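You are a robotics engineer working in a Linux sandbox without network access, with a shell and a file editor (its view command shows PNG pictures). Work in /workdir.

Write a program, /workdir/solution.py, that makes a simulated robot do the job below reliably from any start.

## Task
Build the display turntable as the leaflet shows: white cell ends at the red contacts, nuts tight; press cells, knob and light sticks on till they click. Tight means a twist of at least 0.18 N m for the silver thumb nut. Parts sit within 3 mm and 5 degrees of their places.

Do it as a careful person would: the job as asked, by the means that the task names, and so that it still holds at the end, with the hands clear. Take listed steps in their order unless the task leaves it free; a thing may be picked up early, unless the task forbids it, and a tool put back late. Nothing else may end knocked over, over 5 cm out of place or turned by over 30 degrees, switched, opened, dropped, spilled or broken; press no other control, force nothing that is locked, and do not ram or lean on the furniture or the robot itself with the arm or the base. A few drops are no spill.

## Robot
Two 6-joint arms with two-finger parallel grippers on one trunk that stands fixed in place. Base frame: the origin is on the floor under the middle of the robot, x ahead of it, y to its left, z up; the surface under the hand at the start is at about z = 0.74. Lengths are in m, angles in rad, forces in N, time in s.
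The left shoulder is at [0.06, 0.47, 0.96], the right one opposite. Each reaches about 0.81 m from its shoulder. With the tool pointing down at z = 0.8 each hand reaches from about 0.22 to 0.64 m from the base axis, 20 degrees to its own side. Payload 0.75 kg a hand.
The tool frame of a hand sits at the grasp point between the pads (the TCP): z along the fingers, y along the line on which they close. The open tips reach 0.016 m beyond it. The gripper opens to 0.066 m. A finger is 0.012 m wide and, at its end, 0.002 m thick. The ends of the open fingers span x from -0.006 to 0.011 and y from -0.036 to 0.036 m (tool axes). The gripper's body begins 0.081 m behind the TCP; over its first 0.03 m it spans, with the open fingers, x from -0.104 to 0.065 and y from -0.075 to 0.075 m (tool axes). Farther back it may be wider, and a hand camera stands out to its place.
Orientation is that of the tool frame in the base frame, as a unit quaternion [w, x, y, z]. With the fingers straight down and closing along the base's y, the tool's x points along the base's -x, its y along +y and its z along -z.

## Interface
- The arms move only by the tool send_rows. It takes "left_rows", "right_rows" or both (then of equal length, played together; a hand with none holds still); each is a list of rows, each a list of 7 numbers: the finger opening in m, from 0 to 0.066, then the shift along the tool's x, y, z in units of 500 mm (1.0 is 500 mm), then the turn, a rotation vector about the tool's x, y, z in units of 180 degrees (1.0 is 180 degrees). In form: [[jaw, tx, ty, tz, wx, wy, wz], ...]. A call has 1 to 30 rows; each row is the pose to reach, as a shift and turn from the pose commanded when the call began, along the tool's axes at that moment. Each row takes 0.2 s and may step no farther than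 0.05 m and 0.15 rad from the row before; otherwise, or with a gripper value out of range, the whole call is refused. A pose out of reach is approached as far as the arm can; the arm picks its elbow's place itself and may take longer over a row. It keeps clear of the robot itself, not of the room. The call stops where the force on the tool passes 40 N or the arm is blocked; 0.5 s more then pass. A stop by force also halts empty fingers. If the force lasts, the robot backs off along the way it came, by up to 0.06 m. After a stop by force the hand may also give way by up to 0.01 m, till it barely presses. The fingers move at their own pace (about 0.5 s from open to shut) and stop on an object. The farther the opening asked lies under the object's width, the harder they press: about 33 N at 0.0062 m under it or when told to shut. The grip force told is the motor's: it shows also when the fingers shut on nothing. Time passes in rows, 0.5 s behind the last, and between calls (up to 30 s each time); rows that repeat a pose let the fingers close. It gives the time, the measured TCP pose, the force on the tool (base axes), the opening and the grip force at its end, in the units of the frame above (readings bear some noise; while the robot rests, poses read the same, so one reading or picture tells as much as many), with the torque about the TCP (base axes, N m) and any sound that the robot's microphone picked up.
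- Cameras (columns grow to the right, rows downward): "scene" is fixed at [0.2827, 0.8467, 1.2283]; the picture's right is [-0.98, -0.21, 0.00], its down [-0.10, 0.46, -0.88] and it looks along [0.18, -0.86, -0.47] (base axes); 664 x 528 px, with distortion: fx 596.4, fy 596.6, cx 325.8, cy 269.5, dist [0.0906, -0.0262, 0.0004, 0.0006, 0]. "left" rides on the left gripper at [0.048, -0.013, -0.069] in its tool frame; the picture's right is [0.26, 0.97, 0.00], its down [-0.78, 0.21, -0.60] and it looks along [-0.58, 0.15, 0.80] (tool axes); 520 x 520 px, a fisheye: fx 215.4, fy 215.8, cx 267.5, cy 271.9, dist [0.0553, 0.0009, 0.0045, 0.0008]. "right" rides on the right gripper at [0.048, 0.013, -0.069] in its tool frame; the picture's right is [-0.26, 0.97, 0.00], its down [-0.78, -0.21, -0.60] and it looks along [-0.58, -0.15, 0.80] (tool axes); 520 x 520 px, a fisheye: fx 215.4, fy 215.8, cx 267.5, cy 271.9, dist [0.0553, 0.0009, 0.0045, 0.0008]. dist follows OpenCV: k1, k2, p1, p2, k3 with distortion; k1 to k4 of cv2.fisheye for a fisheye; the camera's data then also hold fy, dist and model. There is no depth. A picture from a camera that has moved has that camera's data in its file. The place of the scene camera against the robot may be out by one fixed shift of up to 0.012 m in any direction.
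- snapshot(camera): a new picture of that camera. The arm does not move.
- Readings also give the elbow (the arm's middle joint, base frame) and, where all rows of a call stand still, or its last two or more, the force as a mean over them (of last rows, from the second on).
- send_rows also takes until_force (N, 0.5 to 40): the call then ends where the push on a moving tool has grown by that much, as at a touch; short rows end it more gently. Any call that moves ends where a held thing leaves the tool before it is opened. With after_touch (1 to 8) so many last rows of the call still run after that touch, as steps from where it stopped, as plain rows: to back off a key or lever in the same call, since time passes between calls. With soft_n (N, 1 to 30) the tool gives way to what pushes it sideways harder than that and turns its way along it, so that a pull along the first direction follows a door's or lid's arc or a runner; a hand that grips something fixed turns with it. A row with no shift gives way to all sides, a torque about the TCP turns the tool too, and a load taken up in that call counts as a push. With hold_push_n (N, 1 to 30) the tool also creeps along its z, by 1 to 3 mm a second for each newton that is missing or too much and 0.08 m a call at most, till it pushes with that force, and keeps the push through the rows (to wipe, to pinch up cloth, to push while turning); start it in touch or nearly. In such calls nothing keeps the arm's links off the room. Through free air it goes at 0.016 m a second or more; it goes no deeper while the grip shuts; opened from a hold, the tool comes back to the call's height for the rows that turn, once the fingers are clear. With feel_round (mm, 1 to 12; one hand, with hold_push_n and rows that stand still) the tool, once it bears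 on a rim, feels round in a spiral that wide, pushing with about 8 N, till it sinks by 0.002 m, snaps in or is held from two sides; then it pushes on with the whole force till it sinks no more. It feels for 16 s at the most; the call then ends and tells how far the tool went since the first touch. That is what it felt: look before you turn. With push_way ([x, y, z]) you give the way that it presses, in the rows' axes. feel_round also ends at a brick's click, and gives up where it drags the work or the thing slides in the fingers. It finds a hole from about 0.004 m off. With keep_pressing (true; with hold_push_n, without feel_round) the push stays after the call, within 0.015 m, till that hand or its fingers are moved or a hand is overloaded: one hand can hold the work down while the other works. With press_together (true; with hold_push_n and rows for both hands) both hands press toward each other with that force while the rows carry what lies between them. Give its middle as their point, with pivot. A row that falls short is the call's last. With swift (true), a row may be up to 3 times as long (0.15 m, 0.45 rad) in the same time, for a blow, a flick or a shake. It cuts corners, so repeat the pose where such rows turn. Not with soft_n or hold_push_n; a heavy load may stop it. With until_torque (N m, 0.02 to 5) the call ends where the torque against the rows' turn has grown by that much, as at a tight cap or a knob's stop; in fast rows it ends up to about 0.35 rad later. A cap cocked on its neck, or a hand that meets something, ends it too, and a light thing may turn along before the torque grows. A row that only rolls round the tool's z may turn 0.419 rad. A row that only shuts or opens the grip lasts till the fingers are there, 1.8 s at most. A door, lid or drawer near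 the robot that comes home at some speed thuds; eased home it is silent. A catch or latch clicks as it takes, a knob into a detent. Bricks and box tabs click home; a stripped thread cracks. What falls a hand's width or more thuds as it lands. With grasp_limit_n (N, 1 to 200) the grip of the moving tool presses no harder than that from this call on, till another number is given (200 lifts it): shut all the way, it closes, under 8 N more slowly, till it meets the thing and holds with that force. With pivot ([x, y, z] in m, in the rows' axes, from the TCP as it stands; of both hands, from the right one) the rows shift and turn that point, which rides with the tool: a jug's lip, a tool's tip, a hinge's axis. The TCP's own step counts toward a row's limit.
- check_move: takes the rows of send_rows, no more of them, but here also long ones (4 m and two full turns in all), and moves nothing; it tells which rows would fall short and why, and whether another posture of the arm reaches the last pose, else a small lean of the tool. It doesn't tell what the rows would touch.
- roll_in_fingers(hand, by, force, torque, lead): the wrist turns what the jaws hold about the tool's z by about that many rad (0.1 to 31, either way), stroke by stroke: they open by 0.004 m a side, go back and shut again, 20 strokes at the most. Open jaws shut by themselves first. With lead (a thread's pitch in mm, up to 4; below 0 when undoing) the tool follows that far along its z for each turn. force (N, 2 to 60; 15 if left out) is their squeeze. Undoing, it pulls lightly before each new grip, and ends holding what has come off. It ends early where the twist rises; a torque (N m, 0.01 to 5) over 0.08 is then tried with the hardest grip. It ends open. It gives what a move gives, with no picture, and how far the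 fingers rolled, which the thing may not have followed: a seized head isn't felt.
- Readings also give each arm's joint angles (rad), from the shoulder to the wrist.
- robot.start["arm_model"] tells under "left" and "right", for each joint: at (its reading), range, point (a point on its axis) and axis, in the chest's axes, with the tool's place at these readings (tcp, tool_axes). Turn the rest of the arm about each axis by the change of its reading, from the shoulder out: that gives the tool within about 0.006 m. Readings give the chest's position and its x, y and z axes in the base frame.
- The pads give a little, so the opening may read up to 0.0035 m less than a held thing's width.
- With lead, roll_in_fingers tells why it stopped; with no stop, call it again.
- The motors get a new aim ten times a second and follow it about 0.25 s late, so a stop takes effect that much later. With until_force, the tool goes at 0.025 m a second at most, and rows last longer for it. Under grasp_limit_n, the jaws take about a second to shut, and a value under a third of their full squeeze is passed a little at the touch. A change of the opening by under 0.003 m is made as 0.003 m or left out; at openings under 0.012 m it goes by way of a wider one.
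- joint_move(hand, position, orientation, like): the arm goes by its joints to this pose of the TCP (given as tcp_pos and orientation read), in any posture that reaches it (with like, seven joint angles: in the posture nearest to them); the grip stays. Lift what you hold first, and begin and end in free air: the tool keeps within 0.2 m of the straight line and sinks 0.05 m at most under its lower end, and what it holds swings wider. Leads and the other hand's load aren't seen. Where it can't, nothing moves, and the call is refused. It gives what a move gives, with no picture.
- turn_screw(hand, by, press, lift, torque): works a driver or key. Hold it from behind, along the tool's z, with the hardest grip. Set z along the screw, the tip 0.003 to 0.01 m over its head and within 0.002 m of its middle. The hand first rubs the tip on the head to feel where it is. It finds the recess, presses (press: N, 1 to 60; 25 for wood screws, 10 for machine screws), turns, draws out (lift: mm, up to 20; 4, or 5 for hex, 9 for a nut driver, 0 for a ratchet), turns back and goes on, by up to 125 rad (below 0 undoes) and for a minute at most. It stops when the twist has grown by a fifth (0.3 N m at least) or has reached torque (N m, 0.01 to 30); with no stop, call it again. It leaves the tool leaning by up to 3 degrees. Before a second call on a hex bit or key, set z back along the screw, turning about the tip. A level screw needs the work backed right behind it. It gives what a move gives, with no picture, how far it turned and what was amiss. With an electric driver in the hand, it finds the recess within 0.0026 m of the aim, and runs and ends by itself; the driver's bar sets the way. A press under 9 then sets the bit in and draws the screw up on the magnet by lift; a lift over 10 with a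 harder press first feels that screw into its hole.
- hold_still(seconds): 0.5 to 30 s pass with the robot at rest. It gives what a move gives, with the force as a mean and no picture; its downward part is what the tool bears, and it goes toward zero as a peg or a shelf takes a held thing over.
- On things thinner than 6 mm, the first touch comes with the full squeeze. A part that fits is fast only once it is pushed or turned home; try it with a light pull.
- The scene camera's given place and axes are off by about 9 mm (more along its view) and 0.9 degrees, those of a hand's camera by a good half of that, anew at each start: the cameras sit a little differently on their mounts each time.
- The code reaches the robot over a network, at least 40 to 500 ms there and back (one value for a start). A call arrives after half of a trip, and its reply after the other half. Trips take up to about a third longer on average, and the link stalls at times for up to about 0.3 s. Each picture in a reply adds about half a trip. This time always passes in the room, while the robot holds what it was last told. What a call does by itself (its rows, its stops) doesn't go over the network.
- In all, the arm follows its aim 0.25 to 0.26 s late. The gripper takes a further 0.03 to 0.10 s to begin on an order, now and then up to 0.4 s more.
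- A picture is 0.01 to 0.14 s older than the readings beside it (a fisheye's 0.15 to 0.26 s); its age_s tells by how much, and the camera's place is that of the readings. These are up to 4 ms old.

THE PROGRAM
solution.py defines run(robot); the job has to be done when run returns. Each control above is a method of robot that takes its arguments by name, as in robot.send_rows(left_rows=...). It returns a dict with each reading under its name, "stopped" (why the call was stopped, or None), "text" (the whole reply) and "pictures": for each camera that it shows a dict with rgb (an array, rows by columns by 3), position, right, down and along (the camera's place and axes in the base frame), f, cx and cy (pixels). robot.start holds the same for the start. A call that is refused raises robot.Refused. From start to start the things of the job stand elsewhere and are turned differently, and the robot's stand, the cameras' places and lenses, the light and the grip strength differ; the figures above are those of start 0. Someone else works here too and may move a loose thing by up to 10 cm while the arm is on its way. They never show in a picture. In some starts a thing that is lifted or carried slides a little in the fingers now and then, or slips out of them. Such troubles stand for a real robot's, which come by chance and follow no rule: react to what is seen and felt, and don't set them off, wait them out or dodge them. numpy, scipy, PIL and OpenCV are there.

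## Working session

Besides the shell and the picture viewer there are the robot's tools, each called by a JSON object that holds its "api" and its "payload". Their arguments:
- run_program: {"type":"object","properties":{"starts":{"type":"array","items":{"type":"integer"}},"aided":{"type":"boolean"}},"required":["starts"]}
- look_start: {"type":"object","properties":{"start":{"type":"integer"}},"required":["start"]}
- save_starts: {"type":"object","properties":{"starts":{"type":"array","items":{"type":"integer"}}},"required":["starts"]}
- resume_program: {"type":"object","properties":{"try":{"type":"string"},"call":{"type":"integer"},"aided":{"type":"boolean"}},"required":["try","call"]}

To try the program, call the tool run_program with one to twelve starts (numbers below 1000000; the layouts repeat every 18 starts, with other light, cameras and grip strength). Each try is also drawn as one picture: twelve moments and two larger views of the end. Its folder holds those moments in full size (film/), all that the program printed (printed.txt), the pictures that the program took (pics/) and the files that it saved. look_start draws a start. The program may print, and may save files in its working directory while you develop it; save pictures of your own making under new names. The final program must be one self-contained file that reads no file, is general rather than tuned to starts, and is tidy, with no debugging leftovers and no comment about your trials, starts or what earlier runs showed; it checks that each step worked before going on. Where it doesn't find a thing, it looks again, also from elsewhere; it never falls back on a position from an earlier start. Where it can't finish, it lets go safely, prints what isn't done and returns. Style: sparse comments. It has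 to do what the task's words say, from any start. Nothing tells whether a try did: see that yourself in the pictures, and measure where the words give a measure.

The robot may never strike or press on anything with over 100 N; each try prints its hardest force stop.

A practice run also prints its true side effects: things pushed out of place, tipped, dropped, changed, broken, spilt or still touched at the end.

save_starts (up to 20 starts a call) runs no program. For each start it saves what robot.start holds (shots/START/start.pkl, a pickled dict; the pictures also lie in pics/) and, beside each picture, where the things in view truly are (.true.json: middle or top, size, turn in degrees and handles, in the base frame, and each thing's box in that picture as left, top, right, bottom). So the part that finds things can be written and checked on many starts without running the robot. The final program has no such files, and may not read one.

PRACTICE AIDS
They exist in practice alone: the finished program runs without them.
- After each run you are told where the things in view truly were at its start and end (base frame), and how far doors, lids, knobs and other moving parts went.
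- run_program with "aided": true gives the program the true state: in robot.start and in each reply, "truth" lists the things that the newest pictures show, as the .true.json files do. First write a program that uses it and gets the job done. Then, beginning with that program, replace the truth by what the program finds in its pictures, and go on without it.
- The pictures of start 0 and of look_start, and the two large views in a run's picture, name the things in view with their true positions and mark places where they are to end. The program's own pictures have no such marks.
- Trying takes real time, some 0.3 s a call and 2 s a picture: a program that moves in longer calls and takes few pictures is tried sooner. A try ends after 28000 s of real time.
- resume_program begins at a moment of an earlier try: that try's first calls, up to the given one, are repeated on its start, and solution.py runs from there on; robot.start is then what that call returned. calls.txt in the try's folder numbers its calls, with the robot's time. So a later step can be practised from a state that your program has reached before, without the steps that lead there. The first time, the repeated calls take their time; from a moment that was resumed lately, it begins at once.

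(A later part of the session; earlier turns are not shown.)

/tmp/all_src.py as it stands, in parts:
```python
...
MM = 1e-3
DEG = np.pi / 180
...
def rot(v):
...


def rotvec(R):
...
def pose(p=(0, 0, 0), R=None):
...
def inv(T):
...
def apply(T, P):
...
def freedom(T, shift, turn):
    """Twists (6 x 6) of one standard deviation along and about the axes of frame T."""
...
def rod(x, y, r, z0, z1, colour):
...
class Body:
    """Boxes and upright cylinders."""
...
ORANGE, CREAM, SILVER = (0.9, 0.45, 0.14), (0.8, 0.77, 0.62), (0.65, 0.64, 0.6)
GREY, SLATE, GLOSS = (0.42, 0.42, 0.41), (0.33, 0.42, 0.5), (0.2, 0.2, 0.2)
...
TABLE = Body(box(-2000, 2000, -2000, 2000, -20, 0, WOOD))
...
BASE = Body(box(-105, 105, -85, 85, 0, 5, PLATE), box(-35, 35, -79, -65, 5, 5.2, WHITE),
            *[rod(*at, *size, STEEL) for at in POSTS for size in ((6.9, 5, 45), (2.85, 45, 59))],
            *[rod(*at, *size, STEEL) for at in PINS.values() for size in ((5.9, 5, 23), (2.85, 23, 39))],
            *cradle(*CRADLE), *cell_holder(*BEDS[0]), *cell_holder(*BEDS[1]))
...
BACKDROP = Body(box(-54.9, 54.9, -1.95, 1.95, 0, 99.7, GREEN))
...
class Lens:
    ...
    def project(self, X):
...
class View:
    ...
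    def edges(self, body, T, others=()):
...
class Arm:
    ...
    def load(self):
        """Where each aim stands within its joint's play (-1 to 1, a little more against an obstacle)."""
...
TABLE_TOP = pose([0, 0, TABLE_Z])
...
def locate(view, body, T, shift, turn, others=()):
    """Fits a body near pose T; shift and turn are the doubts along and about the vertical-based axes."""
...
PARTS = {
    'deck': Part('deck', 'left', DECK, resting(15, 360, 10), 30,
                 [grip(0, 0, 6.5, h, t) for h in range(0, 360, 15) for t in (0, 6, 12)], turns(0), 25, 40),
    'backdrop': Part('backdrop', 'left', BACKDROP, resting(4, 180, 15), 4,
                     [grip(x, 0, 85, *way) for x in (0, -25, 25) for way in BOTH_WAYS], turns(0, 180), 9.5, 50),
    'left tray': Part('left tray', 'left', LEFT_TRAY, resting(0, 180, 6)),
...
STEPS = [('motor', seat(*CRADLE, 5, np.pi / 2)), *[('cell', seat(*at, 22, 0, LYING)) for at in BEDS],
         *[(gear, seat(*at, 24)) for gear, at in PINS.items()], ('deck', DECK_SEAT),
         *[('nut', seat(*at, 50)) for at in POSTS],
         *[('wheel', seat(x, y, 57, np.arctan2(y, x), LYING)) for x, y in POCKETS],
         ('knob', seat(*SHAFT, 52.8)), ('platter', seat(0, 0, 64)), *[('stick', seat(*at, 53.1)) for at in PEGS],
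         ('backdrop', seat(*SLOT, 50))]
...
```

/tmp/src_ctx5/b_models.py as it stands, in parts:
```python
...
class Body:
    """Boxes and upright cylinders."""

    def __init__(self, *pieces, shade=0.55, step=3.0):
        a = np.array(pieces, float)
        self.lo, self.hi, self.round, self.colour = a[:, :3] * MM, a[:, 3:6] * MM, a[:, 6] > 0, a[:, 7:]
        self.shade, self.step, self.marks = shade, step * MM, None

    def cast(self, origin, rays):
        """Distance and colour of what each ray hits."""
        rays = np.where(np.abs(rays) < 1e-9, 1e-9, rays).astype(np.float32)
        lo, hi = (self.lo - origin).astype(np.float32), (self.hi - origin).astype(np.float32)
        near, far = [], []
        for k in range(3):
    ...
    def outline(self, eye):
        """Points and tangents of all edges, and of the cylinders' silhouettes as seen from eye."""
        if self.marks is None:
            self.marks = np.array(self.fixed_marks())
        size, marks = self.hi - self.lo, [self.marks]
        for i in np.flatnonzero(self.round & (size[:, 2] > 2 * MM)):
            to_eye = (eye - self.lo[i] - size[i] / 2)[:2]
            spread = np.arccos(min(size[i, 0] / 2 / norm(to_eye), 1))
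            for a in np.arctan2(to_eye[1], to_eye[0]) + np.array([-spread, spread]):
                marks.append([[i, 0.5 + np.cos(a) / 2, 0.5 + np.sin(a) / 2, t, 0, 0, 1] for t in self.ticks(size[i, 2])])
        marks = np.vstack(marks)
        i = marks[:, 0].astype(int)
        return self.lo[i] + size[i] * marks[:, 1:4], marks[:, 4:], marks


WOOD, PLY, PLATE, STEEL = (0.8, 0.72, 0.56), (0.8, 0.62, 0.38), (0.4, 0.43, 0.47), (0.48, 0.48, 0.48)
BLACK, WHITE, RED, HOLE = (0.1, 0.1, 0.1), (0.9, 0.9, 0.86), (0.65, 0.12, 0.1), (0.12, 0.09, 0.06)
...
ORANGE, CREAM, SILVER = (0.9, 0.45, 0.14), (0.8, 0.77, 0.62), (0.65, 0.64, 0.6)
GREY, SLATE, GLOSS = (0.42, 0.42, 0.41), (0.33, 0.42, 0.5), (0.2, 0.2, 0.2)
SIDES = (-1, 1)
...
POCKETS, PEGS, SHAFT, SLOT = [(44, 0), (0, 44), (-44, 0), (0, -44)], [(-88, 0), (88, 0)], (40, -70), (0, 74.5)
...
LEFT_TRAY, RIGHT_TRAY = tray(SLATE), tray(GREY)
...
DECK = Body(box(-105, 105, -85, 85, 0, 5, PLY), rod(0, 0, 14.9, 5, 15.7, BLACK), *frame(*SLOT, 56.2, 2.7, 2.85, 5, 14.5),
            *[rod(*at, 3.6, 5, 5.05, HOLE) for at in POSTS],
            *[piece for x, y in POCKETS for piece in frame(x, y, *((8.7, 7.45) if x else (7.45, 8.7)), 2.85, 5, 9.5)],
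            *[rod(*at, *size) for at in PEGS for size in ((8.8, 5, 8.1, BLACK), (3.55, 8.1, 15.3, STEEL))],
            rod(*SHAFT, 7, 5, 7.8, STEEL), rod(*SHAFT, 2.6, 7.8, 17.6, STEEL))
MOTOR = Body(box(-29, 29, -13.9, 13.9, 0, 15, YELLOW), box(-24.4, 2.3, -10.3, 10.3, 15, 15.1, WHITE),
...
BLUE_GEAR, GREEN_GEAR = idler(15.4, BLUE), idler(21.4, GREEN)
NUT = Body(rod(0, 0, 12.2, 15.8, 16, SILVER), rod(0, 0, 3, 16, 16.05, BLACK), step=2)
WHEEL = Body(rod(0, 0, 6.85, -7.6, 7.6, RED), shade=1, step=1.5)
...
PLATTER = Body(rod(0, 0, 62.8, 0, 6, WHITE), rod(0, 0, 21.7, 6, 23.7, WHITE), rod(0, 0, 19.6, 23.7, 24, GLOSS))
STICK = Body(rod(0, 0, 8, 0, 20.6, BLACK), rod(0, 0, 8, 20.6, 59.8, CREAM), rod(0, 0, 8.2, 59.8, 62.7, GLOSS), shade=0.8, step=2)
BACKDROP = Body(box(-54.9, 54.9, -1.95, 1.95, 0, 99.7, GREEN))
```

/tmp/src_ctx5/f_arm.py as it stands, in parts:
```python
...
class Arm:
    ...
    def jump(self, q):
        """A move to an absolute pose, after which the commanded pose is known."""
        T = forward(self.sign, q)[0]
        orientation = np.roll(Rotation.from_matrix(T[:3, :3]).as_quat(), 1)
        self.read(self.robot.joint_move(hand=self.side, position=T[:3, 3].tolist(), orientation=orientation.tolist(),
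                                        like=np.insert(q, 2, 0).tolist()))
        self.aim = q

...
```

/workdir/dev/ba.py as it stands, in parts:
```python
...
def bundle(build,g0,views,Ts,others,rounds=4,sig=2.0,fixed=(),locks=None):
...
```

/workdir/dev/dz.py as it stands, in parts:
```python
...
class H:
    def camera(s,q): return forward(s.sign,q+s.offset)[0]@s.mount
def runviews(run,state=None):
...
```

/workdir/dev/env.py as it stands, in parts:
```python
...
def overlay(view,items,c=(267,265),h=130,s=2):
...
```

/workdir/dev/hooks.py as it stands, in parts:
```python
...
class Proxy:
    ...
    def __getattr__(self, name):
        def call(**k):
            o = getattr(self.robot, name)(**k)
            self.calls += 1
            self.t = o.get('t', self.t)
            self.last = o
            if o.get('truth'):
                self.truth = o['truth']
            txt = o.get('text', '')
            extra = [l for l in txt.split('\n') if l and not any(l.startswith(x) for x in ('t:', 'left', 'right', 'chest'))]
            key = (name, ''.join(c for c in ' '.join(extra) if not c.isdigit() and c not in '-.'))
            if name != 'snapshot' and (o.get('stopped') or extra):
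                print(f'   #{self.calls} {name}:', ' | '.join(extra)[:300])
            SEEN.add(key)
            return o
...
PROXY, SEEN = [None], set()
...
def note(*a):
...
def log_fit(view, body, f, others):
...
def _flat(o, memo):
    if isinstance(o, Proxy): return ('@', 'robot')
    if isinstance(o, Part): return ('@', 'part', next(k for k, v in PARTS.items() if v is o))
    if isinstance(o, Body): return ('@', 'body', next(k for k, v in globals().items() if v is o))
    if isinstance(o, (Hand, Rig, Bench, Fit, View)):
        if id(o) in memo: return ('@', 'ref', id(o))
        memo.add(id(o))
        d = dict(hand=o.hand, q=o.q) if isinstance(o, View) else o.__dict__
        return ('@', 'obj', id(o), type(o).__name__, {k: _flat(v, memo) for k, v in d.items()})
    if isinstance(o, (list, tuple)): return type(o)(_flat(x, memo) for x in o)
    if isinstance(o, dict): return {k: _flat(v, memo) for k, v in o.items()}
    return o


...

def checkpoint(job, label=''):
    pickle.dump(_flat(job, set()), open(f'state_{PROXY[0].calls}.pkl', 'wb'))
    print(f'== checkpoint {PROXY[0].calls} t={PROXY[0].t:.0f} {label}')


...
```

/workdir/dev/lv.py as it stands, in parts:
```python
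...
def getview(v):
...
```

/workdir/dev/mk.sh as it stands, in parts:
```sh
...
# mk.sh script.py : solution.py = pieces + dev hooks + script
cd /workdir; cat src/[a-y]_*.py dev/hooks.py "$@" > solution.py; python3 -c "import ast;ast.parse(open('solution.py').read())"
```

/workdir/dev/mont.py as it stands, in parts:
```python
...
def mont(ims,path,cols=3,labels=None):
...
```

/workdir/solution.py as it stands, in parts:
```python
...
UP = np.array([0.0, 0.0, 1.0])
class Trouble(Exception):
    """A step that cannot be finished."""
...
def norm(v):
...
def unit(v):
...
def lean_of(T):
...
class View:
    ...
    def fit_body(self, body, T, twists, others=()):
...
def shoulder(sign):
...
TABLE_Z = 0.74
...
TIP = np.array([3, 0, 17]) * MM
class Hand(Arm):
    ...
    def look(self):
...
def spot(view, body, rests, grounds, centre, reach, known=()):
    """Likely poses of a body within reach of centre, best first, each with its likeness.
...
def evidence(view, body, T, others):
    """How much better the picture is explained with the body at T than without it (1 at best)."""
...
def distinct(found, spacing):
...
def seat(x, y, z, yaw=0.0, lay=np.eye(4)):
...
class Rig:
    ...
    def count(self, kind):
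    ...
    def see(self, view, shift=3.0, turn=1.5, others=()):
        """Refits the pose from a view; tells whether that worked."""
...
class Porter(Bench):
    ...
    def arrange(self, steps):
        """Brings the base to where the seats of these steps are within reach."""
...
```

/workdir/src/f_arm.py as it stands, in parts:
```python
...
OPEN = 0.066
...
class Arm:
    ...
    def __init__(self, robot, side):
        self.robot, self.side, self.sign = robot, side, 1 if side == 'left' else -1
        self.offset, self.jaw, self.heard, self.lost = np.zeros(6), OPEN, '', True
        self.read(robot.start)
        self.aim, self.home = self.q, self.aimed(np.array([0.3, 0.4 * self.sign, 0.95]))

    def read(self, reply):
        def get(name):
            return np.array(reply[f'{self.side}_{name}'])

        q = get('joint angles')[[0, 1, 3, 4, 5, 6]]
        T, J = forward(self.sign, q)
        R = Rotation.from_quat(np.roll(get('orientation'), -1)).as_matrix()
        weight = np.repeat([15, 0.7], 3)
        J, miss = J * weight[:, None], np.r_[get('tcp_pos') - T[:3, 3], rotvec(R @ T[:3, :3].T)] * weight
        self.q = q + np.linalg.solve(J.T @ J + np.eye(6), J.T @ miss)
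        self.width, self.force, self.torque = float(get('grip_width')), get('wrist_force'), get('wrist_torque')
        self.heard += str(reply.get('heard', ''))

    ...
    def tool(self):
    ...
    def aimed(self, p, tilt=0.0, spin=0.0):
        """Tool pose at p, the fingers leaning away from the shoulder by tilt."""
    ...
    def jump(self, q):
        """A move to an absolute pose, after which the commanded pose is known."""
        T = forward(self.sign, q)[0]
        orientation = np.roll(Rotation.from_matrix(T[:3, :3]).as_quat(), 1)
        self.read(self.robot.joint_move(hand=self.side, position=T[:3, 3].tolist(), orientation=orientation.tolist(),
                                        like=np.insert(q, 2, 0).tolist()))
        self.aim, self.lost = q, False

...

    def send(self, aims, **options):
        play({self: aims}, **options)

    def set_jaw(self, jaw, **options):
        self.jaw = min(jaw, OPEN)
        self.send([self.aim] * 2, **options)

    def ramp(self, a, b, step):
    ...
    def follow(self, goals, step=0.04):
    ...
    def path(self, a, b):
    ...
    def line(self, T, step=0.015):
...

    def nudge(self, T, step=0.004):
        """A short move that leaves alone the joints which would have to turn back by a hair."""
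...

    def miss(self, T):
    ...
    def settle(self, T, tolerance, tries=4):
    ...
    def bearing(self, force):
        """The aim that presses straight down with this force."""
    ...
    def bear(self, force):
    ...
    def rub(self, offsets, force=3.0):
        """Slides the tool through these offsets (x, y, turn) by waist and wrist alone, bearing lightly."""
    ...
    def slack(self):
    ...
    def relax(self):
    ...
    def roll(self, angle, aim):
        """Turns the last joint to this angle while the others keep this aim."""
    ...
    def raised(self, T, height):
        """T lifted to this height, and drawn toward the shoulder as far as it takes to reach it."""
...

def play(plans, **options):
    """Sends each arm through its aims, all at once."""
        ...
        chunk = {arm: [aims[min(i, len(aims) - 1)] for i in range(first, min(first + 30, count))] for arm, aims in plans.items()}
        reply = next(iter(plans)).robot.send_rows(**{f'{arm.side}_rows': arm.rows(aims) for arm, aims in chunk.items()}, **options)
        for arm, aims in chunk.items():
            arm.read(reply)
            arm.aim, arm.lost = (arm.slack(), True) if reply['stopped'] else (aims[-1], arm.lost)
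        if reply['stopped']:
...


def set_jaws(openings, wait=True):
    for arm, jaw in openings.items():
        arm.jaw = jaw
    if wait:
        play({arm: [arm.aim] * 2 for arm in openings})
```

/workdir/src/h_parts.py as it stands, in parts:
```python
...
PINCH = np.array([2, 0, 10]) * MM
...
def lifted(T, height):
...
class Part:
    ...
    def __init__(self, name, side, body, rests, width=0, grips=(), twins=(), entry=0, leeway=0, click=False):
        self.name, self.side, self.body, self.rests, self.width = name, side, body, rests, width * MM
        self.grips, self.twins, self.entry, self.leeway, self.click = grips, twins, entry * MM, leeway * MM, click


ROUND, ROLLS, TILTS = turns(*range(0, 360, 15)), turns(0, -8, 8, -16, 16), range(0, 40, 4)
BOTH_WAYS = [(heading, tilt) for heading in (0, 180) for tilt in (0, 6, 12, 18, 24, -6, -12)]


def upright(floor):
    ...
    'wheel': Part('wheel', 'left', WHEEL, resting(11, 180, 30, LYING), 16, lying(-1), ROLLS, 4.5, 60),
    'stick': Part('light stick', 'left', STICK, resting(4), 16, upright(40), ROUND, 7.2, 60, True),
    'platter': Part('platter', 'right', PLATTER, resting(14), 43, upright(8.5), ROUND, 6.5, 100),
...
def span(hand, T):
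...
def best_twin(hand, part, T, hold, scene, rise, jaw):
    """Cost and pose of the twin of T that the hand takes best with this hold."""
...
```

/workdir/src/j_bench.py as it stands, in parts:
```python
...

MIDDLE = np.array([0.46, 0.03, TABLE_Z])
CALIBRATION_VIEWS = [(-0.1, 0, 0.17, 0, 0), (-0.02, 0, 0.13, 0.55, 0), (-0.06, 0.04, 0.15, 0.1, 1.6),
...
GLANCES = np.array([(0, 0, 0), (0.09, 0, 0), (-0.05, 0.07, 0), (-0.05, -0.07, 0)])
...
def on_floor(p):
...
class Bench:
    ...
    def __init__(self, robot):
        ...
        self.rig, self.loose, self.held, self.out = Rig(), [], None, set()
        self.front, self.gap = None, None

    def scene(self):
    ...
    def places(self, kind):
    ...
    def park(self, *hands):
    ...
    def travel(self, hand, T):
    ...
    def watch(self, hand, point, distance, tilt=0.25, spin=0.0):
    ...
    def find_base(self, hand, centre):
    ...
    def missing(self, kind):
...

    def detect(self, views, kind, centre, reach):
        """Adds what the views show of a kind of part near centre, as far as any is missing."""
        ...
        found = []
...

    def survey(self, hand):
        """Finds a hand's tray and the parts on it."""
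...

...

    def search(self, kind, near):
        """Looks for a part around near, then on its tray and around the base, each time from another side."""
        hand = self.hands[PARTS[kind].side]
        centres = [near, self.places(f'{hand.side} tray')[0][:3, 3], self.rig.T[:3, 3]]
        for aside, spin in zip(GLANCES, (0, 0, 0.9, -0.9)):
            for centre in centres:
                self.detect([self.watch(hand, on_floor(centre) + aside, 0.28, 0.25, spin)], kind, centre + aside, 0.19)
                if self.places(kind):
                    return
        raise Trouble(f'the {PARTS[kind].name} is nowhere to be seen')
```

```bash
cd /workdir/dev && cat > a_tmp.py <<'E'
from dz import *
view,st,LOG=runviews('038',975)
sizes={}
for run in ('038','029','040'):
    _,V=load(run)
    for v in V.values():
        for t in v['truth']: sizes[t['name']]=t['size']
print(sizes)
rig=st['rig'][4]['T']; S=rig@STEPS[-1][1]
scene=[(BASE,rig)]+[(PARTS[n].body,rig@at) for n,at in st['rig'][4]['built']]
hands={}
for k,h in st['hands'].items():
    hands[k]=H(); hands[k].__dict__.update(h[4])
ims=[]
for run,ks in (('040',None),('038',[982])):
    _,V=load(run)
    for k in ks or sorted(V):
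        w=getview(V[k]); w.hand=hands['left']; w.q=V[k]['q']
        fits=[locate(w,BACKDROP,S@pose(R=rot([a*DEG,0,0])),[1.5,1.5,1],[1,1,1],scene) for a in (-6,-3,0,3,6)]
        f=max(fits,key=lambda f:f.score*f.count**0.5); D=inv(S)@f.T
        print(k,[(round(g.score,2),g.count) for g in fits],D[:3,3]*1e3,rotvec(D[:3,:3])/DEG,[(t['centre'][0],t['tilt']) for t in V[k]['truth'] if 'backdrop' in t['name']])
E
python3 a_tmp.py | sed 's/np.float64//g'
```

```text
{'turntable base': [0.21, 0.17, 0.06], 'gear motor': [0.058, 0.028, 0.026], 'orange gear': [0.059, 0.059, 0.048], 'plywood deck': [0.21, 0.17, 0.017], 'red wheel': [0.014, 0.014, 0.016], 'round platter': [0.126, 0.126, 0.024], 'green backdrop': [0.11, 0.004, 0.1], 'round cell': [0.05, 0.026, 0.026], 'silver thumb nut': [0.026, 0.026, 0.016], 'speed knob': [0.02, 0.02, 0.017], 'green gear': [0.041, 0.041, 0.02], 'blue gear': [0.029, 0.029, 0.02], 'light stick': [0.018, 0.018, 0.062], 'deck tray': [0.26, 0.33, 0.026], 'gear tray': [0.26, 0.33, 0.015]}
987 [((0.65), 105), ((0.66), 107), ((0.66), 107), ((0.66), 107), ((0.39), 110)] [-0.29  0.08  0.01] [ 1.62 -0.61 -0.1 ] [(0.443, 1)]
1001 [((0.69), 107), ((0.69), 108), ((0.69), 108), ((0.72), 121), ((0.4), 109)] [-0.74 -0.19 -0.01] [ 0.13 -0.48 -0.28] [(0.444, 0)]
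1016 [((0.66), 112), ((0.59), 135), ((0.64), 112), ((0.07), 141), ((0.09), 110)] [ 0.75 -0.81 -0.07] [-6.8 -0.2  0.3] [(0.449, 7)]
1031 [((0.64), 108), ((0.63), 108), ((0.62), 127), ((0.12), 92), ((0.24), 112)] [ 1.54 -0.3   0.36] [-1.85 -0.62 -0.13] [(0.445, 2)]
1046 [((0.61), 120), ((0.59), 134), ((0.66), 112), ((0.07), 86), ((0.09), 108)] [1.9  0.09 0.37] [-6.23 -0.82  0.2 ] [(0.449, 7)]
1061 [((0.66), 112), ((0.62), 130), ((0.67), 111), ((0.09), 88), ((0.09), 110)] [ 1.6  -0.47  0.2 ] [-6.53 -0.51  0.28] [(0.449, 7)]
1076 [((0.65), 107), ((0.64), 107), ((0.66), 109), ((0.66), 110), ((0.66), 111)] [0.72 0.03 0.11] [ 1.92 -0.27 -0.08] [(0.442, 2)]
1090 [((0.01), 109), ((0.39), 100), ((0.36), 100), ((0.59), 97), ((0.59), 94)] [ 0.34 -0.3  -0.03] [ 6.59  0.07 -0.08] [(0.438, 7)]
1104 [((0.03), 110), ((0.21), 141), ((0.68), 130), ((0.67), 133), ((0.67), 134)] [-0.97 -0.03 -0.04] [ 6.79 -0.44  0.26] [(0.438, 7)]
1119 [((0.07), 108), ((0.05), 110), ((0.68), 126), ((0.69), 135), ((0.69), 137)] [-1.34  0.11  0.37] [ 6.96 -0.59  0.29] [(0.438, 7)]
1134 [((0.66), 107), ((0.66), 107), ((0.67), 110), ((0.69), 121), ((0.32), 111)] [-0.43 -0.16 -0.03] [ 0.17 -0.48 -0.3 ] [(0.444, 0)]
1149 [((0.65), 107), ((0.64), 108), ((0.66), 109), ((0.66), 109), ((0.34), 104)] [ 0.59 -0.33  0.18] [ 0.11 -0.44 -0.21] [(0.444, 0)]
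1163 [((0.04), 113), ((0.67), 126), ((0.67), 126), ((0.68), 126), ((0.67), 102)] [-1.4  -0.4   0.26] [ 3.92 -0.57  0.28] [(0.44, 4)]
982 [((0.04), 117), ((0.15), 100), ((0.41), 104), ((0.48), 88), ((0.64), 124)] [-0.3   0.5   0.03] [ 6.88 -0.06  0.13] [(0.438, 7)]
```

```bash
cd /workdir/dev && cat > a_tmp.py <<'E'
from dz import *
from ba import bundle
import ba
for k in ('Body','View'): ba.__dict__[k]=globals()[k]
view,st,LOG=runviews('038',975)
BROWN=(0.17,0.14,0.12); TUBE=(0.62,0.58,0.46)
build=lambda g:Body(rod(0,0,g['r0'],0,g['h0'],BROWN),rod(0,0,g['r1'],g['h0'],g['h1'],CREAM),rod(0,0,g['r2'],g['h1'],g['H'],GLOSS),shade=0.8,step=1.5)
g0=dict(r0=8.9,h0=20.6,r1=8,h1=59.8,r2=8.2,H=62.3)
L=[l for l in LOG if l['name']=='STICK']; views=[view(l['call']) for l in L]; Ts=[l['seen'] for l in L]
def oth(i,T):
    back=inv(views[i].hand.camera(views[i].q))
    return [(TABLE,back@TABLE_TOP)]+[(globals()[n],back@at) for n,at in L[i]['others'] if n!='?']
T0=[T.copy() for T in Ts]
def locks(i,T): return freedom(T,np.array([1,1,0.3])*MM,np.array([.7,.7,.01])*DEG)
g=bundle(build,g0,views,Ts,oth,rounds=6,sig=1.5,locks=locks,fixed=('H',))
for l,a,b in zip(L,T0,Ts): print(l['call'],(inv(a)@b)[:3,3]*1e3)
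body=build(g)
ims=[overlay(v,[(v.edges(body,T,oth(i,T)),T)],v.lens.project(apply(T,[0,0,0.035])),75,2.2) for i,(v,T) in enumerate(zip(views,Ts))]
mont([ims[i] for i in (0,1,6,7,8,9)],'m1.png',6)
E
python3 a_tmp.py | sed 's/np.float64//g'
```

```text
round 0 score 0.658 0.555 step 0.65
round 1 score 0.691 0.572 step 0.39
round 2 score 0.701 0.548 step 0.21
round 3 score 0.714 0.615 step 0.29
round 4 score 0.725 0.628 step 0.2
round 5 score 0.726 0.629 step 0.12
r0=8.69, h0=18.74, r1=7.88, h1=59.44, r2=8.16
853 [0.7  0.22 0.02]
861 [ 1.09 -0.32  0.41]
875 [ 1.35 -0.3   0.07]
889 [ 1.34 -0.26  0.05]
904 [ 1.4  -0.13 -0.04]
918 [ 1.58 -0.19 -0.07]
932 [1.02 0.63 0.13]
935 [ 0.57 -0.07  0.09]
941 [ 0.92 -0.35  0.22]
960 [ 0.68  0.39 -0.17]
```

View /workdir/dev/m1.png

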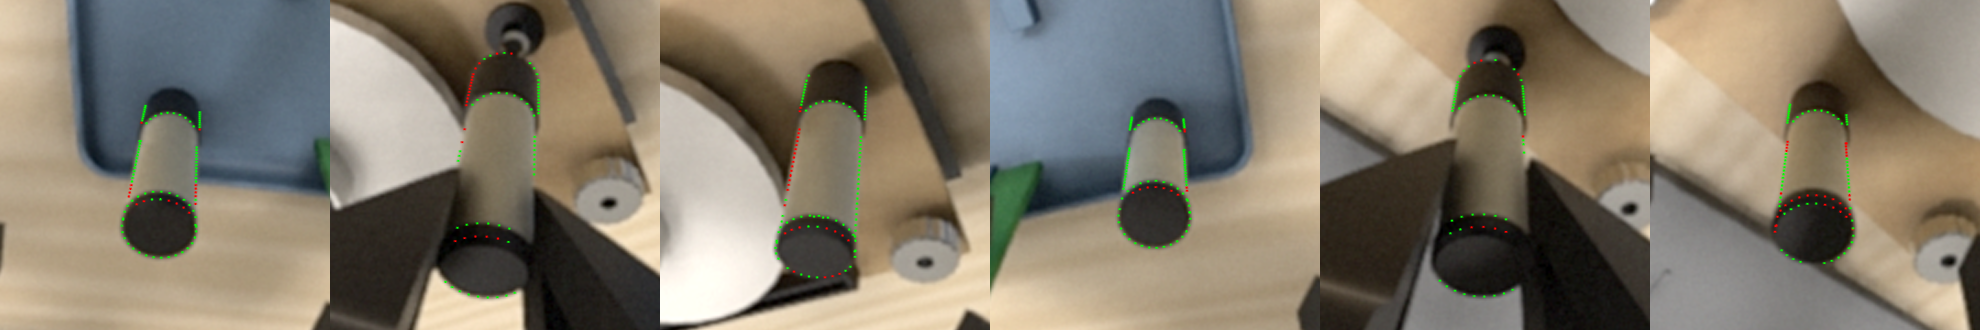

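```bash
cd /workdir && python3 - <<'E'
import re
def sub(f,a,b,n=1):
    s=open(f).read(); assert s.count(a)>=1,(f,a); open(f,'w').write(s.replace(a,b) if n==0 else s.replace(a,b,n))
# models
sub('src/b_models.py','''STICK = Body(rod(0, 0, 8, 0, 20.6, BLACK), rod(0, 0, 8, 20.6, 59.8, CREAM), rod(0, 0, 8.2, 59.8, 62.7, GLOSS), shade=0.8, step=2)''',
'''STICK = Body(rod(0, 0, 8.8, 0, 18.6, BLACK), rod(0, 0, 7.9, 18.6, 59.4, CREAM), rod(0, 0, 8.15, 59.4, 62.3, BLACK), shade=0.8, step=1.5)''')
sub('src/b_models.py','''    """Boxes and upright cylinders."""

    def __init__(self, *pieces, shade=0.55, step=3.0):
        a = np.array(pieces, float)
''','''    """Boxes and upright cylinders. Those given as vague hide what lies behind them, but show no edges."""

    def __init__(self, *pieces, vague=(), shade=0.55, step=3.0):
        a, self.sharp = np.array([*pieces, *vague], float), len(pieces)
''')
sub('src/b_models.py','''        marks = np.vstack(marks)
        i =''','''        marks = np.vstack(marks)
        marks = marks[marks[:, 0] < self.sharp]
        i =''')
sub('src/b_models.py','''            *[rod(*at, *size) for at in PEGS for size in ((8.8, 5, 8.1, BLACK), (3.55, 8.1, 15.3, STEEL))],
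            rod(*SHAFT, 7, 5, 7.8, STEEL), rod(*SHAFT, 2.6, 7.8, 17.6, STEEL))''','''            *[rod(*at, 8.8, 5, 8.1, BLACK) for at in PEGS], rod(*SHAFT, 7, 5, 7.8, STEEL), rod(*SHAFT, 2.6, 7.8, 17.6, STEEL),
            vague=[rod(*at, 3.55, 8.1, 16, GLOSS) for at in PEGS])''')
sub('src/b_models.py','''NUT = Body(rod(0, 0, 12.2, 15.8, 16, SILVER), rod(0, 0, 3, 16, 16.05, BLACK), step=2)''',
'''NUT = Body(rod(0, 0, 12.2, 15.8, 16, SILVER), rod(0, 0, 3, 16, 16.05, BLACK), vague=[rod(0, 0, 6, 0, 6, SILVER)], step=2)''')
# parts
sub('src/h_parts.py','''        self.grips, self.twins, self.entry, self.leeway, self.click = grips, twins, entry * MM, leeway * MM, click
''','''        self.grips, self.twins, self.entry, self.leeway, self.click = grips, twins, entry * MM, leeway * MM, click
        self.ajar = max(self.width, 0.016) + 0.007

    def fills(self, width):
        return max(self.width - 4.5 * MM, 1 * MM) < width < self.width + 2.5 * MM
''')
sub('src/h_parts.py',"upright(40), ROUND, 7.2, 60, True","upright(23), ROUND, 8.3, 60, True")
# arm
sub('src/f_arm.py','''    def send(self, aims, **options):
        play({self: aims}, **options)

    def set_jaw(self, jaw, **options):
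        self.jaw = min(jaw, OPEN)
        self.send([self.aim] * 2, **options)
''','''    def send(self, aims):
        play({self: aims})

    def set_jaw(self, jaw):
        set_jaws({self: jaw})
''')
sub('src/f_arm.py','def play(plans, **options):','def play(plans):')
sub('src/f_arm.py',' for arm, aims in chunk.items()}, **options)',' for arm, aims in chunk.items()})')
sub('src/f_arm.py','''def set_jaws(openings, wait=True):
    for arm, jaw in openings.items():
        arm.jaw = jaw
    if wait:
        play({arm: [arm.aim] * 2 for arm in openings})''','''def set_jaws(openings):
    for arm, jaw in openings.items():
        arm.jaw = min(jaw, OPEN)
    play({arm: [arm.aim] * 2 for arm in openings})''')
sub('src/f_arm.py','''    def nudge(self, T, step=0.004):''','''    def rise(self, height):
        T = self.tool
        self.line(self.raised(T, T[2, 3] + height))

    def nudge(self, T, step=0.004):''')
# bench
s=open('src/j_bench.py').read()
a=s.index('    def detect(self'); b=s.index('    def survey(self')
s=s[:a]+'''    def ground(self, p):
        """How far the table, tray or base under a point lies over a tray's floor."""
        floors = [(0, T, (0.164, 0.129)) for kind, T in self.loose if not PARTS[kind].grips]
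        floors.append((0.046 if self.rig.count('deck') else 0.001, self.rig.T, (0.105, 0.085)))
        return max([-0.004] + [z for z, T, half in floors if np.all(np.abs(apply(inv(T), p)[:2]) < half)])

    def detect(self, views, kind, centre, reach, level=0.0):
        """Adds what the views show of a kind of part near centre, as far as any is missing."""
        part, wanted, scene = PARTS[kind], self.missing(kind), self.scene()
        known = [item for item in scene if item[0] not in (LEFT_TRAY, RIGHT_TRAY, BASE, DECK) or item[0] is DECK and not level]
        grounds = [PLY] if level else [WOOD, SLATE if part.side == 'left' else GREY][:2 if part.grips else 1]
        rise, lean = (5, 3) if kind in ('deck', 'platter') else (0.3, 0.2) if part.grips else (0.05, 0.02)
        rests, found = [lifted(T, level) for T in part.rests], []
        for view in views if wanted > 0 else ():
            eye = view.hand.camera(view.q)[:3, 3]
            for _, T in spot(view, part.body, rests, grounds, centre, reach, known)[:wanted + (6 if kind == 'stick' else 2)]:
                if rise == 0.3:
                    ray = apply(T, part.body.corners().mean(0)) - eye
                    T = pose(ray / ray[2] * (self.ground(T[:3, 3]) - level)) @ T
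                fit = locate(view, part.body, T, [3, 3, rise], [lean, lean, 6 if len(rests) > 1 else 0.1], scene)
                if fit.score > 0.45 and fit.count > 20:
                    found.append((fit.score + 0.5 * max(evidence(view, part.body, fit.T, scene), -0.6), fit.T))
        if wanted > 0: note('detect', kind, *[f'{s:.2f}@{T[0, 3] / MM:.0f},{T[1, 3] / MM:.0f}' for s, T in distinct(found, 0.02)[:wanted + 1]])
        self.loose += [(kind, T) for _, T in distinct(found, 0.02)[:wanted]]

'''+s[b:]
a=s.index('    def search(self, kind, near)')
s=s[:a]+'''    def search(self, kind, near):
        """Looks for a part around near, then on its tray and around the base, each time from another side."""
        side = PARTS[kind].side
        centres = [near, self.places(f'{side} tray')[0][:3, 3], self.rig.T[:3, 3]]
        for aside, spin in zip(GLANCES, (0, 0, 0.9, -0.9)):
            for centre in centres:
                hand = self.hands[side if centre[1] * self.hands[side].sign > -0.12 else OTHER[side]]
                views = [self.watch(hand, on_floor(centre) + aside, 0.28, 0.25, spin)]
                self.detect(views, kind, centre + aside, 0.19)
                if self.rig.count('deck') and norm((centre - self.rig.T[:3, 3])[:2]) < 0.15:
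                    self.detect(views, kind, self.rig.T[:3, 3], 0.11, 0.046)
                if self.places(kind):
                    return
        raise Trouble(f'the {PARTS[kind].name} is nowhere to be seen')

    def relocate(self):
        """Finds the base again, wherever it has got to."""
        free = [hand for hand in self.hands.values() if not (self.held and self.held[0] is hand)]
        hand = min(free, key=lambda hand: span(hand, self.rig.T))
        if not self.rig.see(self.watch(hand, self.rig.T[:3, 3], 0.25), 5, 2.5):
            self.find_base(hand, self.rig.T[:3, 3])
            self.rig.see(self.watch(hand, self.rig.T[:3, 3], 0.25), 5, 2.5)
'''
s=s.replace("MIDDLE = np.array","OTHER = {'left': 'right', 'right': 'left'}\nMIDDLE = np.array")
open('src/j_bench.py','w').write(s)
E
cat > src/l_build.py <<'E'


# ---------------------------------------------------------------- handling parts

LIFT = 0.03
PECKS = np.array([(-0.7, 0), (-2, 0), (-2, 1), (-2, -1), (-0.7, 0), (-2.5, 2), (-2.5, -2), (-4, 0), (-2, 0.5), (0.5, -0.5)]) * MM
WIGGLE = np.array([(0, 0, 0.1), (0, 0, -0.1), (MM, 0, 0), (0, MM, 0), (-MM, 0, 0), (0, -MM, 0), (0, 0, 0)])


class Handler(Porter):
    """Takes parts up, feels them into their seats and lets them go."""

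    def choose(self, hand, part, T, target):
        """The hold that suits both the pick at T and the seat at target, with the twins of both poses."""
        best, scene = (np.inf, None, None, None), self.scene()
        for hold in part.grips:
            first, source = best_twin(hand, part, T, hold, scene, 0.025, part.ajar + 0.005)
            if first < best[0]:
                second, goal = best_twin(hand, part, target, hold, scene, part.entry + 0.012, part.ajar)
                best = min(best, (first + second, hold, source, goal), key=lambda option: option[0])
        return best[1:]

    def fetch(self, kind, at, hand):
        """Picks up a part of this kind; returns the twin of its seat that suits the hold."""
        part = PARTS[kind]
        for _ in range(6):
            if not self.places(kind):
                self.search(kind, self.last_seen)
            guess = self.places(kind)[0]
            self.loose = [item for item in self.loose if item[1] is not guess]
            hold, T, goal = self.choose(hand, part, guess, self.rig.T @ at)
            if hold is None:
                note('no hold', part.name, guess[:3, 3] / MM)
                continue
            self.travel(hand, hand.raised(T @ hold, (T @ hold)[2, 3] + 0.035))
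            rise, lean = (2.5, 3) if kind in ('deck', 'platter') else (1, 1)
            found = locate(hand.look(), part.body, T, [4, 4, rise], [lean, lean, 5 if len(part.rests) > 1 else 0.1], self.scene())
            note('pick', part.name, found.score, found.count, (found.T - T)[:3, 3] / MM, 'lean', np.arccos(-(T @ hold)[2, 2]) / DEG)
            self.last_seen = T[:3, 3]
            if found.score < 0.45:
                self.search(kind, self.last_seen)
            elif self.pick(hand, part, found.T, hold):
                return inv(self.rig.T) @ goal
        raise Trouble(f'the {part.name} cannot be picked up')

    def grasp(self, hand, part, T, hold):
        """Comes down on the part at T and shuts the fingers; tells whether they hold it."""
        hand.jaw, above = min(part.ajar + 0.005, OPEN), lifted(T @ hold, 0.022)
        hand.follow(hand.path(hand.tool, above) + hand.path(above, T @ hold))
        hand.settle(T @ hold, 1 * MM, 3)
        hand.set_jaw(0)
        note('  gripped', hand.miss(T @ hold) / MM, hand.width / MM)
        if part.fills(hand.width):
            hold = inv(T) @ hand.tool
            hold[:3, 3] += hold[:3, 1] * inv(hold)[1, 3]
            self.held = hand, part, hold
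        else:
            self.release(hand, part)
        return bool(self.held)

    def pick(self, hand, part, T, hold):
        if self.grasp(hand, part, T, hold):
            self.source = hand.tool
            hand.rise(LIFT)
        return bool(self.held)

    def release(self, hand, part):
        hand.relax()
        hand.set_jaw(max(part.ajar, hand.width + 0.005))
        self.held = None
        hand.rise(0.025)
        hand.set_jaw(OPEN)

    def put_back(self):
        hand, part, hold = self.held
        self.travel(hand, hand.raised(self.source, self.source[2, 3] + LIFT))
        hand.line(self.source, 0.005)
        hand.bear(3)
        self.release(hand, part)
        self.loose.insert(0, (next(kind for kind in PARTS if PARTS[kind] is part), self.source @ inv(hold)))

    def refit(self, view):
        """Measures how the held part sits in the fingers."""
        hand, part, hold = self.held
        camera = hand.camera(view.q)
        scene = [(body, inv(camera) @ at) for body, at in [(TABLE, TABLE_TOP)] + self.scene()]
        for shift, turn, least in (((2, 0.4, 1.5), (1, 3, 1), 0.47), ((4, 0.5, 5), (2, 9, 2), 0.4)):
            doubt = freedom(inv(hand.mount) @ pose(PINCH), np.array(shift) * MM, np.array(turn) * DEG)
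            found = view.fit_body(part.body, inv(hand.mount) @ inv(hold), doubt, scene)
            fitted = inv(hand.mount @ found.T)
            log_fit(view, part.body, found, self.scene())
            note('  in hand', found.score, found.count, (inv(fitted) - inv(hold))[:3, 3] / MM, rotvec(fitted[:3, :3].T @ hold[:3, :3]) / DEG)
            if found.score > least:
                self.held = hand, part, fitted
                return

    def sight(self, at):
        """Measures the held part and the base afresh; returns the tool pose that seats the part."""
        hand, part, hold = self.held
        view = hand.look()
        if not part.fills(hand.width):
            raise Trouble(f'the {part.name} has slipped')
        self.refit(view)
        before = self.rig.T
        load = [(part.body, hand.tool @ inv(self.held[2]))]
        if part.body is not DECK and not (self.rig.see(view, others=load) or self.rig.see(view, 8, 4, load)):
            raise Trouble('the base has moved')
        note('  base', LOG[-1]['score'], LOG[-1]['count'], (self.rig.T @ at - before @ at)[:3, 3] / MM)
        return self.rig.T @ at @ self.held[2]

    def feel(self, hand, T, axes, line, entry):
        """Slides the part to and fro over its seat, bearing lightly; true once it sinks."""
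        way = 1
        for k in range(8):
            along, across, height = axes @ hand.miss(T)
            self.rim = max(self.rim, height)
            if height < entry - 3.3 * MM or height < self.rim - 1.8 * MM:
                return True
            if along > 1.6 * MM:
                way = -1
            elif way < 0 and along < -2.2 * MM:
                break
            step = np.array([way * 1.4 * MM, np.clip(line - across, -MM, MM)]) * (k > 0)
            hand.rub([[*(step @ axes[:2, :2]), 0]])
            note('    rub', axes @ hand.miss(T) / MM)
            if way < 0 and (axes @ hand.miss(T))[0] > along - 0.2 * MM:
                break
        return hand.miss(T)[2] < max(entry - 3.3 * MM, self.rim - 1.8 * MM)

    def lower(self, at):
        """Sets the held part into its seat, feeling for it wherever it lands on the rim."""
        hand, part, hold = self.held
        T = self.rig.T @ at @ hold
        self.travel(hand, hand.raised(T, T[2, 3] + part.entry + 0.014))
        out = unit((T[:3, 3] - shoulder(hand.sign)) * [1, 1, 0])
        axes = np.array([out, np.cross(UP, out), UP])
        for aside in PECKS:
            T, self.rim = self.sight(at), 0
            aim = pose(T[:3, 3] + (aside - [1.5 * MM * (part.body is NUT), 0]) @ axes[:2], T[:3, :3])
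            hand.line(lifted(aim, part.entry + 0.004))
            hand.settle(lifted(aim, part.entry + 0.004), 1.2 * MM, 1)
            over = axes @ hand.miss(T) / MM
            hand.line(lifted(aim, part.entry - 0.004), 0.004)
            note('  peck', over, axes @ hand.miss(T) / MM, hand.force[2])
            if self.feel(hand, T, axes, aside[1], part.entry):
                return T
            hand.rise(0.014)
        raise Trouble(f'the {part.name} does not go into its seat')

    def sink(self, hand, T, short=3 * MM):
        """Lets the part down as its seat guides it, until it is no more than short of T."""
        for size in (0, 1, 1.5, 2):
            if size:
                hand.rub(WIGGLE * size, 4)
                note('  wiggle', hand.miss(T) / MM)
            if hand.miss(T)[2] > 3 * MM:
                hand.line(lifted(hand.tool, -hand.miss(T)[2]), 0.005)
                note('  down', hand.miss(T) / MM, hand.force)
            for force in (4, 6, 8):
                if hand.miss(T)[2] > 1 * MM:
                    hand.bear(force)
            note('  sunk', hand.miss(T) / MM, hand.force)
            if hand.miss(T)[2] < short:
                return
        raise Trouble(f'the {self.held[1].name} sticks on the way down')

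    def press(self, hand, top, force):
        """Presses on a point with the fingertips, until there is a click."""
        R = hand.tool[:3, :3]
        T = pose(top - R @ TIP, R)
        hand.jaw = 0.008
        hand.line(lifted(T, 0.012))
        hand.settle(lifted(T, 0.01), 1 * MM, 2)
        hand.line(lifted(T, -0.002), 0.006)
        for share in (0.4, 0.6, 0.8, 1):
            if not hand.clicked:
                hand.bear(share * force)
                note('  bear', share * force, hand.miss(T) / MM, hand.force)
        hand.relax()
        hand.rise(0.02)
        hand.set_jaw(OPEN)
E
cat > src/m_job.py <<'E'


# ---------------------------------------------------------------- the job

TURN, PITCH = 2 * np.pi, 1 * MM
STANCES = {0: STEPS[:1], 1: STEPS[1:3], 2: STEPS[2:3], 3: STEPS[3:]}


class Task:
    """One step of the leaflet and how far it has come."""

    def __init__(self, kind, at):
        self.kind, self.part, self.at, self.hand = kind, PARTS[kind], at, None
        self.hold, self.fast, self.angle, self.twists = None, False, 0, []


class Builder(Handler):
    def screw(self, task):
        """Turns the held nut until it is tight. Near the end it goes in small steps, lest the nut be wrung out of the fingers."""
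        hand, twists = task.hand, task.twists
        first, last = 2.0 * hand.sign, -2.9 * hand.sign
        centre, aim = hand.tool[:3, 3], hand.bearing(3)
        while task.angle > -3 * TURN:
            while True:
                side, before = hand.tool[:3, 1], hand.q[5]
                centre = centre + side * (side @ (hand.tool[:3, 3] - centre))
                rise = np.array(twists[-3:]) - np.median(twists[:7]) if twists else np.zeros(1)
                if rise[-1] > 0.27 or rise.min() > 0.2:
                    note('  tight', task.angle / TURN, np.median(twists[:7]), np.array(twists[-6:]) * 100)
                    return
                if abs(last - hand.aim[5]) < 0.05:
                    break
                step = max(task.angle - 0.5 * TURN, 0.3 if rise[-1] < 0.08 else 0.15)
                hand.roll(hand.aim[5] - hand.sign * min(step, abs(last - hand.aim[5])), aim)
                task.angle -= abs(hand.q[5] - before)
                centre[2] -= abs(hand.q[5] - before) / TURN * PITCH
                twists.append(hand.torque[2])
            hand.set_jaw(0.034)
            hand.roll(first, hand.slack())
            hand.settle(hand.aimed(centre, 0, -hand.sign * first), 0.8 * MM, 3)
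            hand.set_jaw(0)
            if not task.part.fills(hand.width):
                raise Trouble('the nut has left the fingers')
            aim = hand.slack()
        task.hold = None
        raise Trouble('the nut does not come tight')

    def hand_over(self):
        """Puts a nut down on the deck, where the right hand can take it."""
        spots = [seat(48 * i, 42 * j, 50) for i in SIDES for j in SIDES]
        hand = self.hands['left']
        at = self.fetch('nut', min(spots, key=lambda at: max(span(arm, self.rig.T @ at) for arm in self.hands.values())), hand)
        self.travel(hand, lifted(self.rig.T @ at @ self.held[2], 0.02))
        T = self.sight(at)
        hand.line(T, 0.005)
        self.sink(hand, T)
        self.release(hand, PARTS['nut'])
        self.loose.insert(0, ('nut', self.rig.T @ at))

    def insert(self, task):
        task.hand, target = self.hands[task.part.side], self.rig.T @ task.at
        if task.kind == 'nut' and span(task.hand, target) > max(span(self.hands['right'], target), 0.575):
            task.hand = self.hands['right']
            self.hand_over()
        if task.kind == 'deck':
            self.relocate()
        task.at = self.fetch(task.kind, task.at, task.hand)
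        task.hand.clicked, task.fast, task.angle, task.twists = False, False, 6.25 * TURN, []
        self.lower(task.at)
        task.hold = self.held[2]

    def fasten(self, task):
        """Brings a part that has entered its seat home, and lets it go."""
        hand, part, T = task.hand, task.part, self.rig.T @ task.at
        if not self.held:
            self.travel(hand, lifted(T @ task.hold, 0.035))
            if not self.grasp(hand, part, lifted(T, max(task.angle, 0) / TURN * PITCH * (task.kind == 'nut')), task.hold):
                task.hold = None
                raise Trouble(f'the {part.name} has left its seat')
        if task.kind == 'nut':
            self.screw(task)
        else:
            self.sink(hand, T @ task.hold, 5.5 * MM if part.click else 3 * MM)
        for force in (9, 13) if part.click else ():
            if not hand.clicked:
                hand.bear(force)
                note('  push', hand.miss(T @ task.hold) / MM, hand.force)
        self.release(hand, part)
        if part.click and not hand.clicked:
            corners = apply(T, part.body.corners())
            self.press(hand, np.r_[corners[:, :2].mean(0), corners[:, 2].max()], 30)
        task.fast = hand.clicked or not part.click

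    def sighted(self, task, view):
        """Where a view shows the part against its seat, or None."""
        body = task.part.body
        starts = [pose(R=rot([lean * DEG, 0, 0])) for lean in ((0, -3, 3, -6, 6) if body is BACKDROP else (0,))]
        if body is not BACKDROP:
            self.rig.see(view, others=[(body, self.rig.T @ task.at)])
        T = self.rig.T @ task.at
        fits = [locate(view, body, T @ start, [1.5, 1.5, 2], 1.5, self.scene()) for start in starts]
        found = max(fits, key=lambda found: found.score * found.count ** 0.5)
        note('  check', found.score, found.count, (found.T - T)[:3, 3] / MM, rotvec(T[:3, :3].T @ found.T[:3, :3]) / DEG)
        return found.T if found.score > 0.4 else None

    def sits(self, task):
        """Whether the part is in its place; one that is seen to be off it is taken up afresh."""
        hand, seen = task.hand, None
        for spin in (None, 0.8, -0.8):
            view = hand.look() if spin is None else self.watch(hand, (self.rig.T @ task.at)[:3, 3], 0.2, 0.3, spin)
            seen, T = self.sighted(task, view), self.rig.T @ task.at
            if seen is not None:
                off, lean = seen[:3, 3] - T[:3, 3], lean_of(inv(T) @ seen)
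                if norm(off[:2]) < 3 * MM and off[2] < 3.5 * MM and lean < (2.7 if task.kind == 'backdrop' else 5) * DEG:
                    return True
                if task.kind == 'backdrop' and norm(off) < 4 * MM:
                    task.fast = False
                    return False
        if task.kind != 'nut' and not hand.clicked or seen is None:
            task.hold, self.last_seen = None, T[:3, 3]
            self.loose[:0] = [(task.kind, seen)] * (seen is not None)
            return False
        return True

    def install(self, task):
        stance = STANCES.get(len(self.rig.built))
        if task.hold is None:
            if stance:
                self.arrange(stance)
            self.insert(task)
            checkpoint(self, 'entered', task)
        if not task.fast:
            self.fasten(task)
        if not (self.sits(task) and task.fast):
            raise Trouble(f'the {task.part.name} is not home yet')
        self.rig.built.append((task.kind, task.at))

    def recover(self, task):
        """Brings the hands into free air, puts back what they still carry and finds the base again."""
        if self.held and (task.hold is not None or not self.held[1].fills(self.held[0].width)):
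            self.last_seen, self.held = self.held[0].tool[:3, 3], None
        for hand in self.hands.values():
            if hand.side in self.out:
                if not (self.held and self.held[0] is hand):
                    hand.set_jaw(hand.width + 0.012)
                hand.rise(max(TABLE_Z + 0.11 - hand.tool[2, 3], 0.025))
                hand.jump(hand.slack())
                if not (self.held and self.held[0] is hand):
                    hand.set_jaw(OPEN)
        if self.held:
            self.put_back()
        if self.front and not task.fast:
            self.relocate()

    def persist(self, step, task):
        """Tries a step again and again, as long as there is hope."""
        for tries in range(1, 9):
            try:
                if tries > 1:
                    self.recover(task)
                return step()
            except (Trouble, self.robot.Refused) as trouble:
                note('TROUBLE', trouble)
                last = trouble
        raise Trouble(last)

    def build(self):
        tasks = [Task(*step) for step in STEPS]
        if not self.front:
            self.persist(self.explore, tasks[0])
            checkpoint(self, 'explored')
        for task in tasks[len(self.rig.built):]:
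            self.persist(lambda: self.install(task), task)
            checkpoint(self, f'done {len(self.rig.built) - 1}')
        self.park(*self.hands.values())
E
python3 - <<'E'
def sub(f,a,b,n=1):
    s=open(f).read(); assert s.count(a)>=1,(f,a); open(f,'w').write(s.replace(a,b) if n==0 else s.replace(a,b,n))
sub('src/f_arm.py',"self.offset, self.jaw, self.heard, self.lost = np.zeros(6), OPEN, '', True","self.offset, self.jaw, self.clicked = np.zeros(6), OPEN, False")
sub('src/f_arm.py',"self.heard += str(reply.get('heard', ''))","self.clicked |= 'snap' in str(reply.get('heard'))")
sub('src/f_arm.py',"self.aim, self.lost = q, False","self.aim = q")
sub('src/f_arm.py',"arm.aim, arm.lost = (arm.slack(), True) if reply['stopped'] else (aims[-1], arm.lost)","arm.aim = arm.slack() if reply['stopped'] else aims[-1]")
sub('src/j_bench.py',"        self.front, self.gap = None, None\n","        self.front, self.gap, self.last_seen = None, None, MIDDLE\n")
sub('dev/hooks.py',"if isinstance(o, (Hand, Rig, Bench, Fit, View)):","if isinstance(o, (Hand, Rig, Bench, Fit, View, Task)):")
sub('dev/hooks.py','''def checkpoint(job, label=''):
''','''def checkpoint(job, label='', task=None):
    job.dev_task = task
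''')
sub('dev/hooks.py',"    print(f'== checkpoint {PROXY[0].calls} t={PROXY[0].t:.0f} {label}')","    print(f'== {PROXY[0].calls} t={PROXY[0].t:.0f} {label}')")
sub('dev/hooks.py',"extra = [l for l in txt.split('\\n') if l and not any(l.startswith(x) for x in ('t:', 'left', 'right', 'chest'))]","extra = [l for l in txt.split('\\n') if l and not any(l.startswith(x) for x in ('t:', 'left_', 'right_', 'chest')) and 'joints allow' not in l]")
E
cat > dev/x6.py <<'E'


def verdict(job):
    """dev: compares the truth with the seats"""
    seen = {}
    for hand in job.hands.values():
        if job.rig.T is not None and not job.held:
            job.watch(hand, job.rig.T[:3, 3] + 0.05 * UP, 0.3); seen[hand.side] = PROXY[0].truth
    job.park(*job.hands.values())
    pickle.dump(seen, open('end.pkl', 'wb'))
    print('built', len(job.rig.built), 'backdrop', [t['tilt'] for tr in seen.values() for t in tr if 'backdrop' in t['name']])


def main(robot):
    job = Builder(PROXY[0])
    try:
        job.build()
    except Trouble as e:
        print('GAVE UP', e)
    verdict(job)
E
dev/mk.sh dev/x6.py; grep -n "heard" solution.py; grep -h "heard" runs/0*/printed.txt | sed 's/.*heard/heard/' | sort | uniq -c
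```

```text
538:        self.clicked |= 'snap' in str(reply.get('heard'))
      4 heard: snap
```

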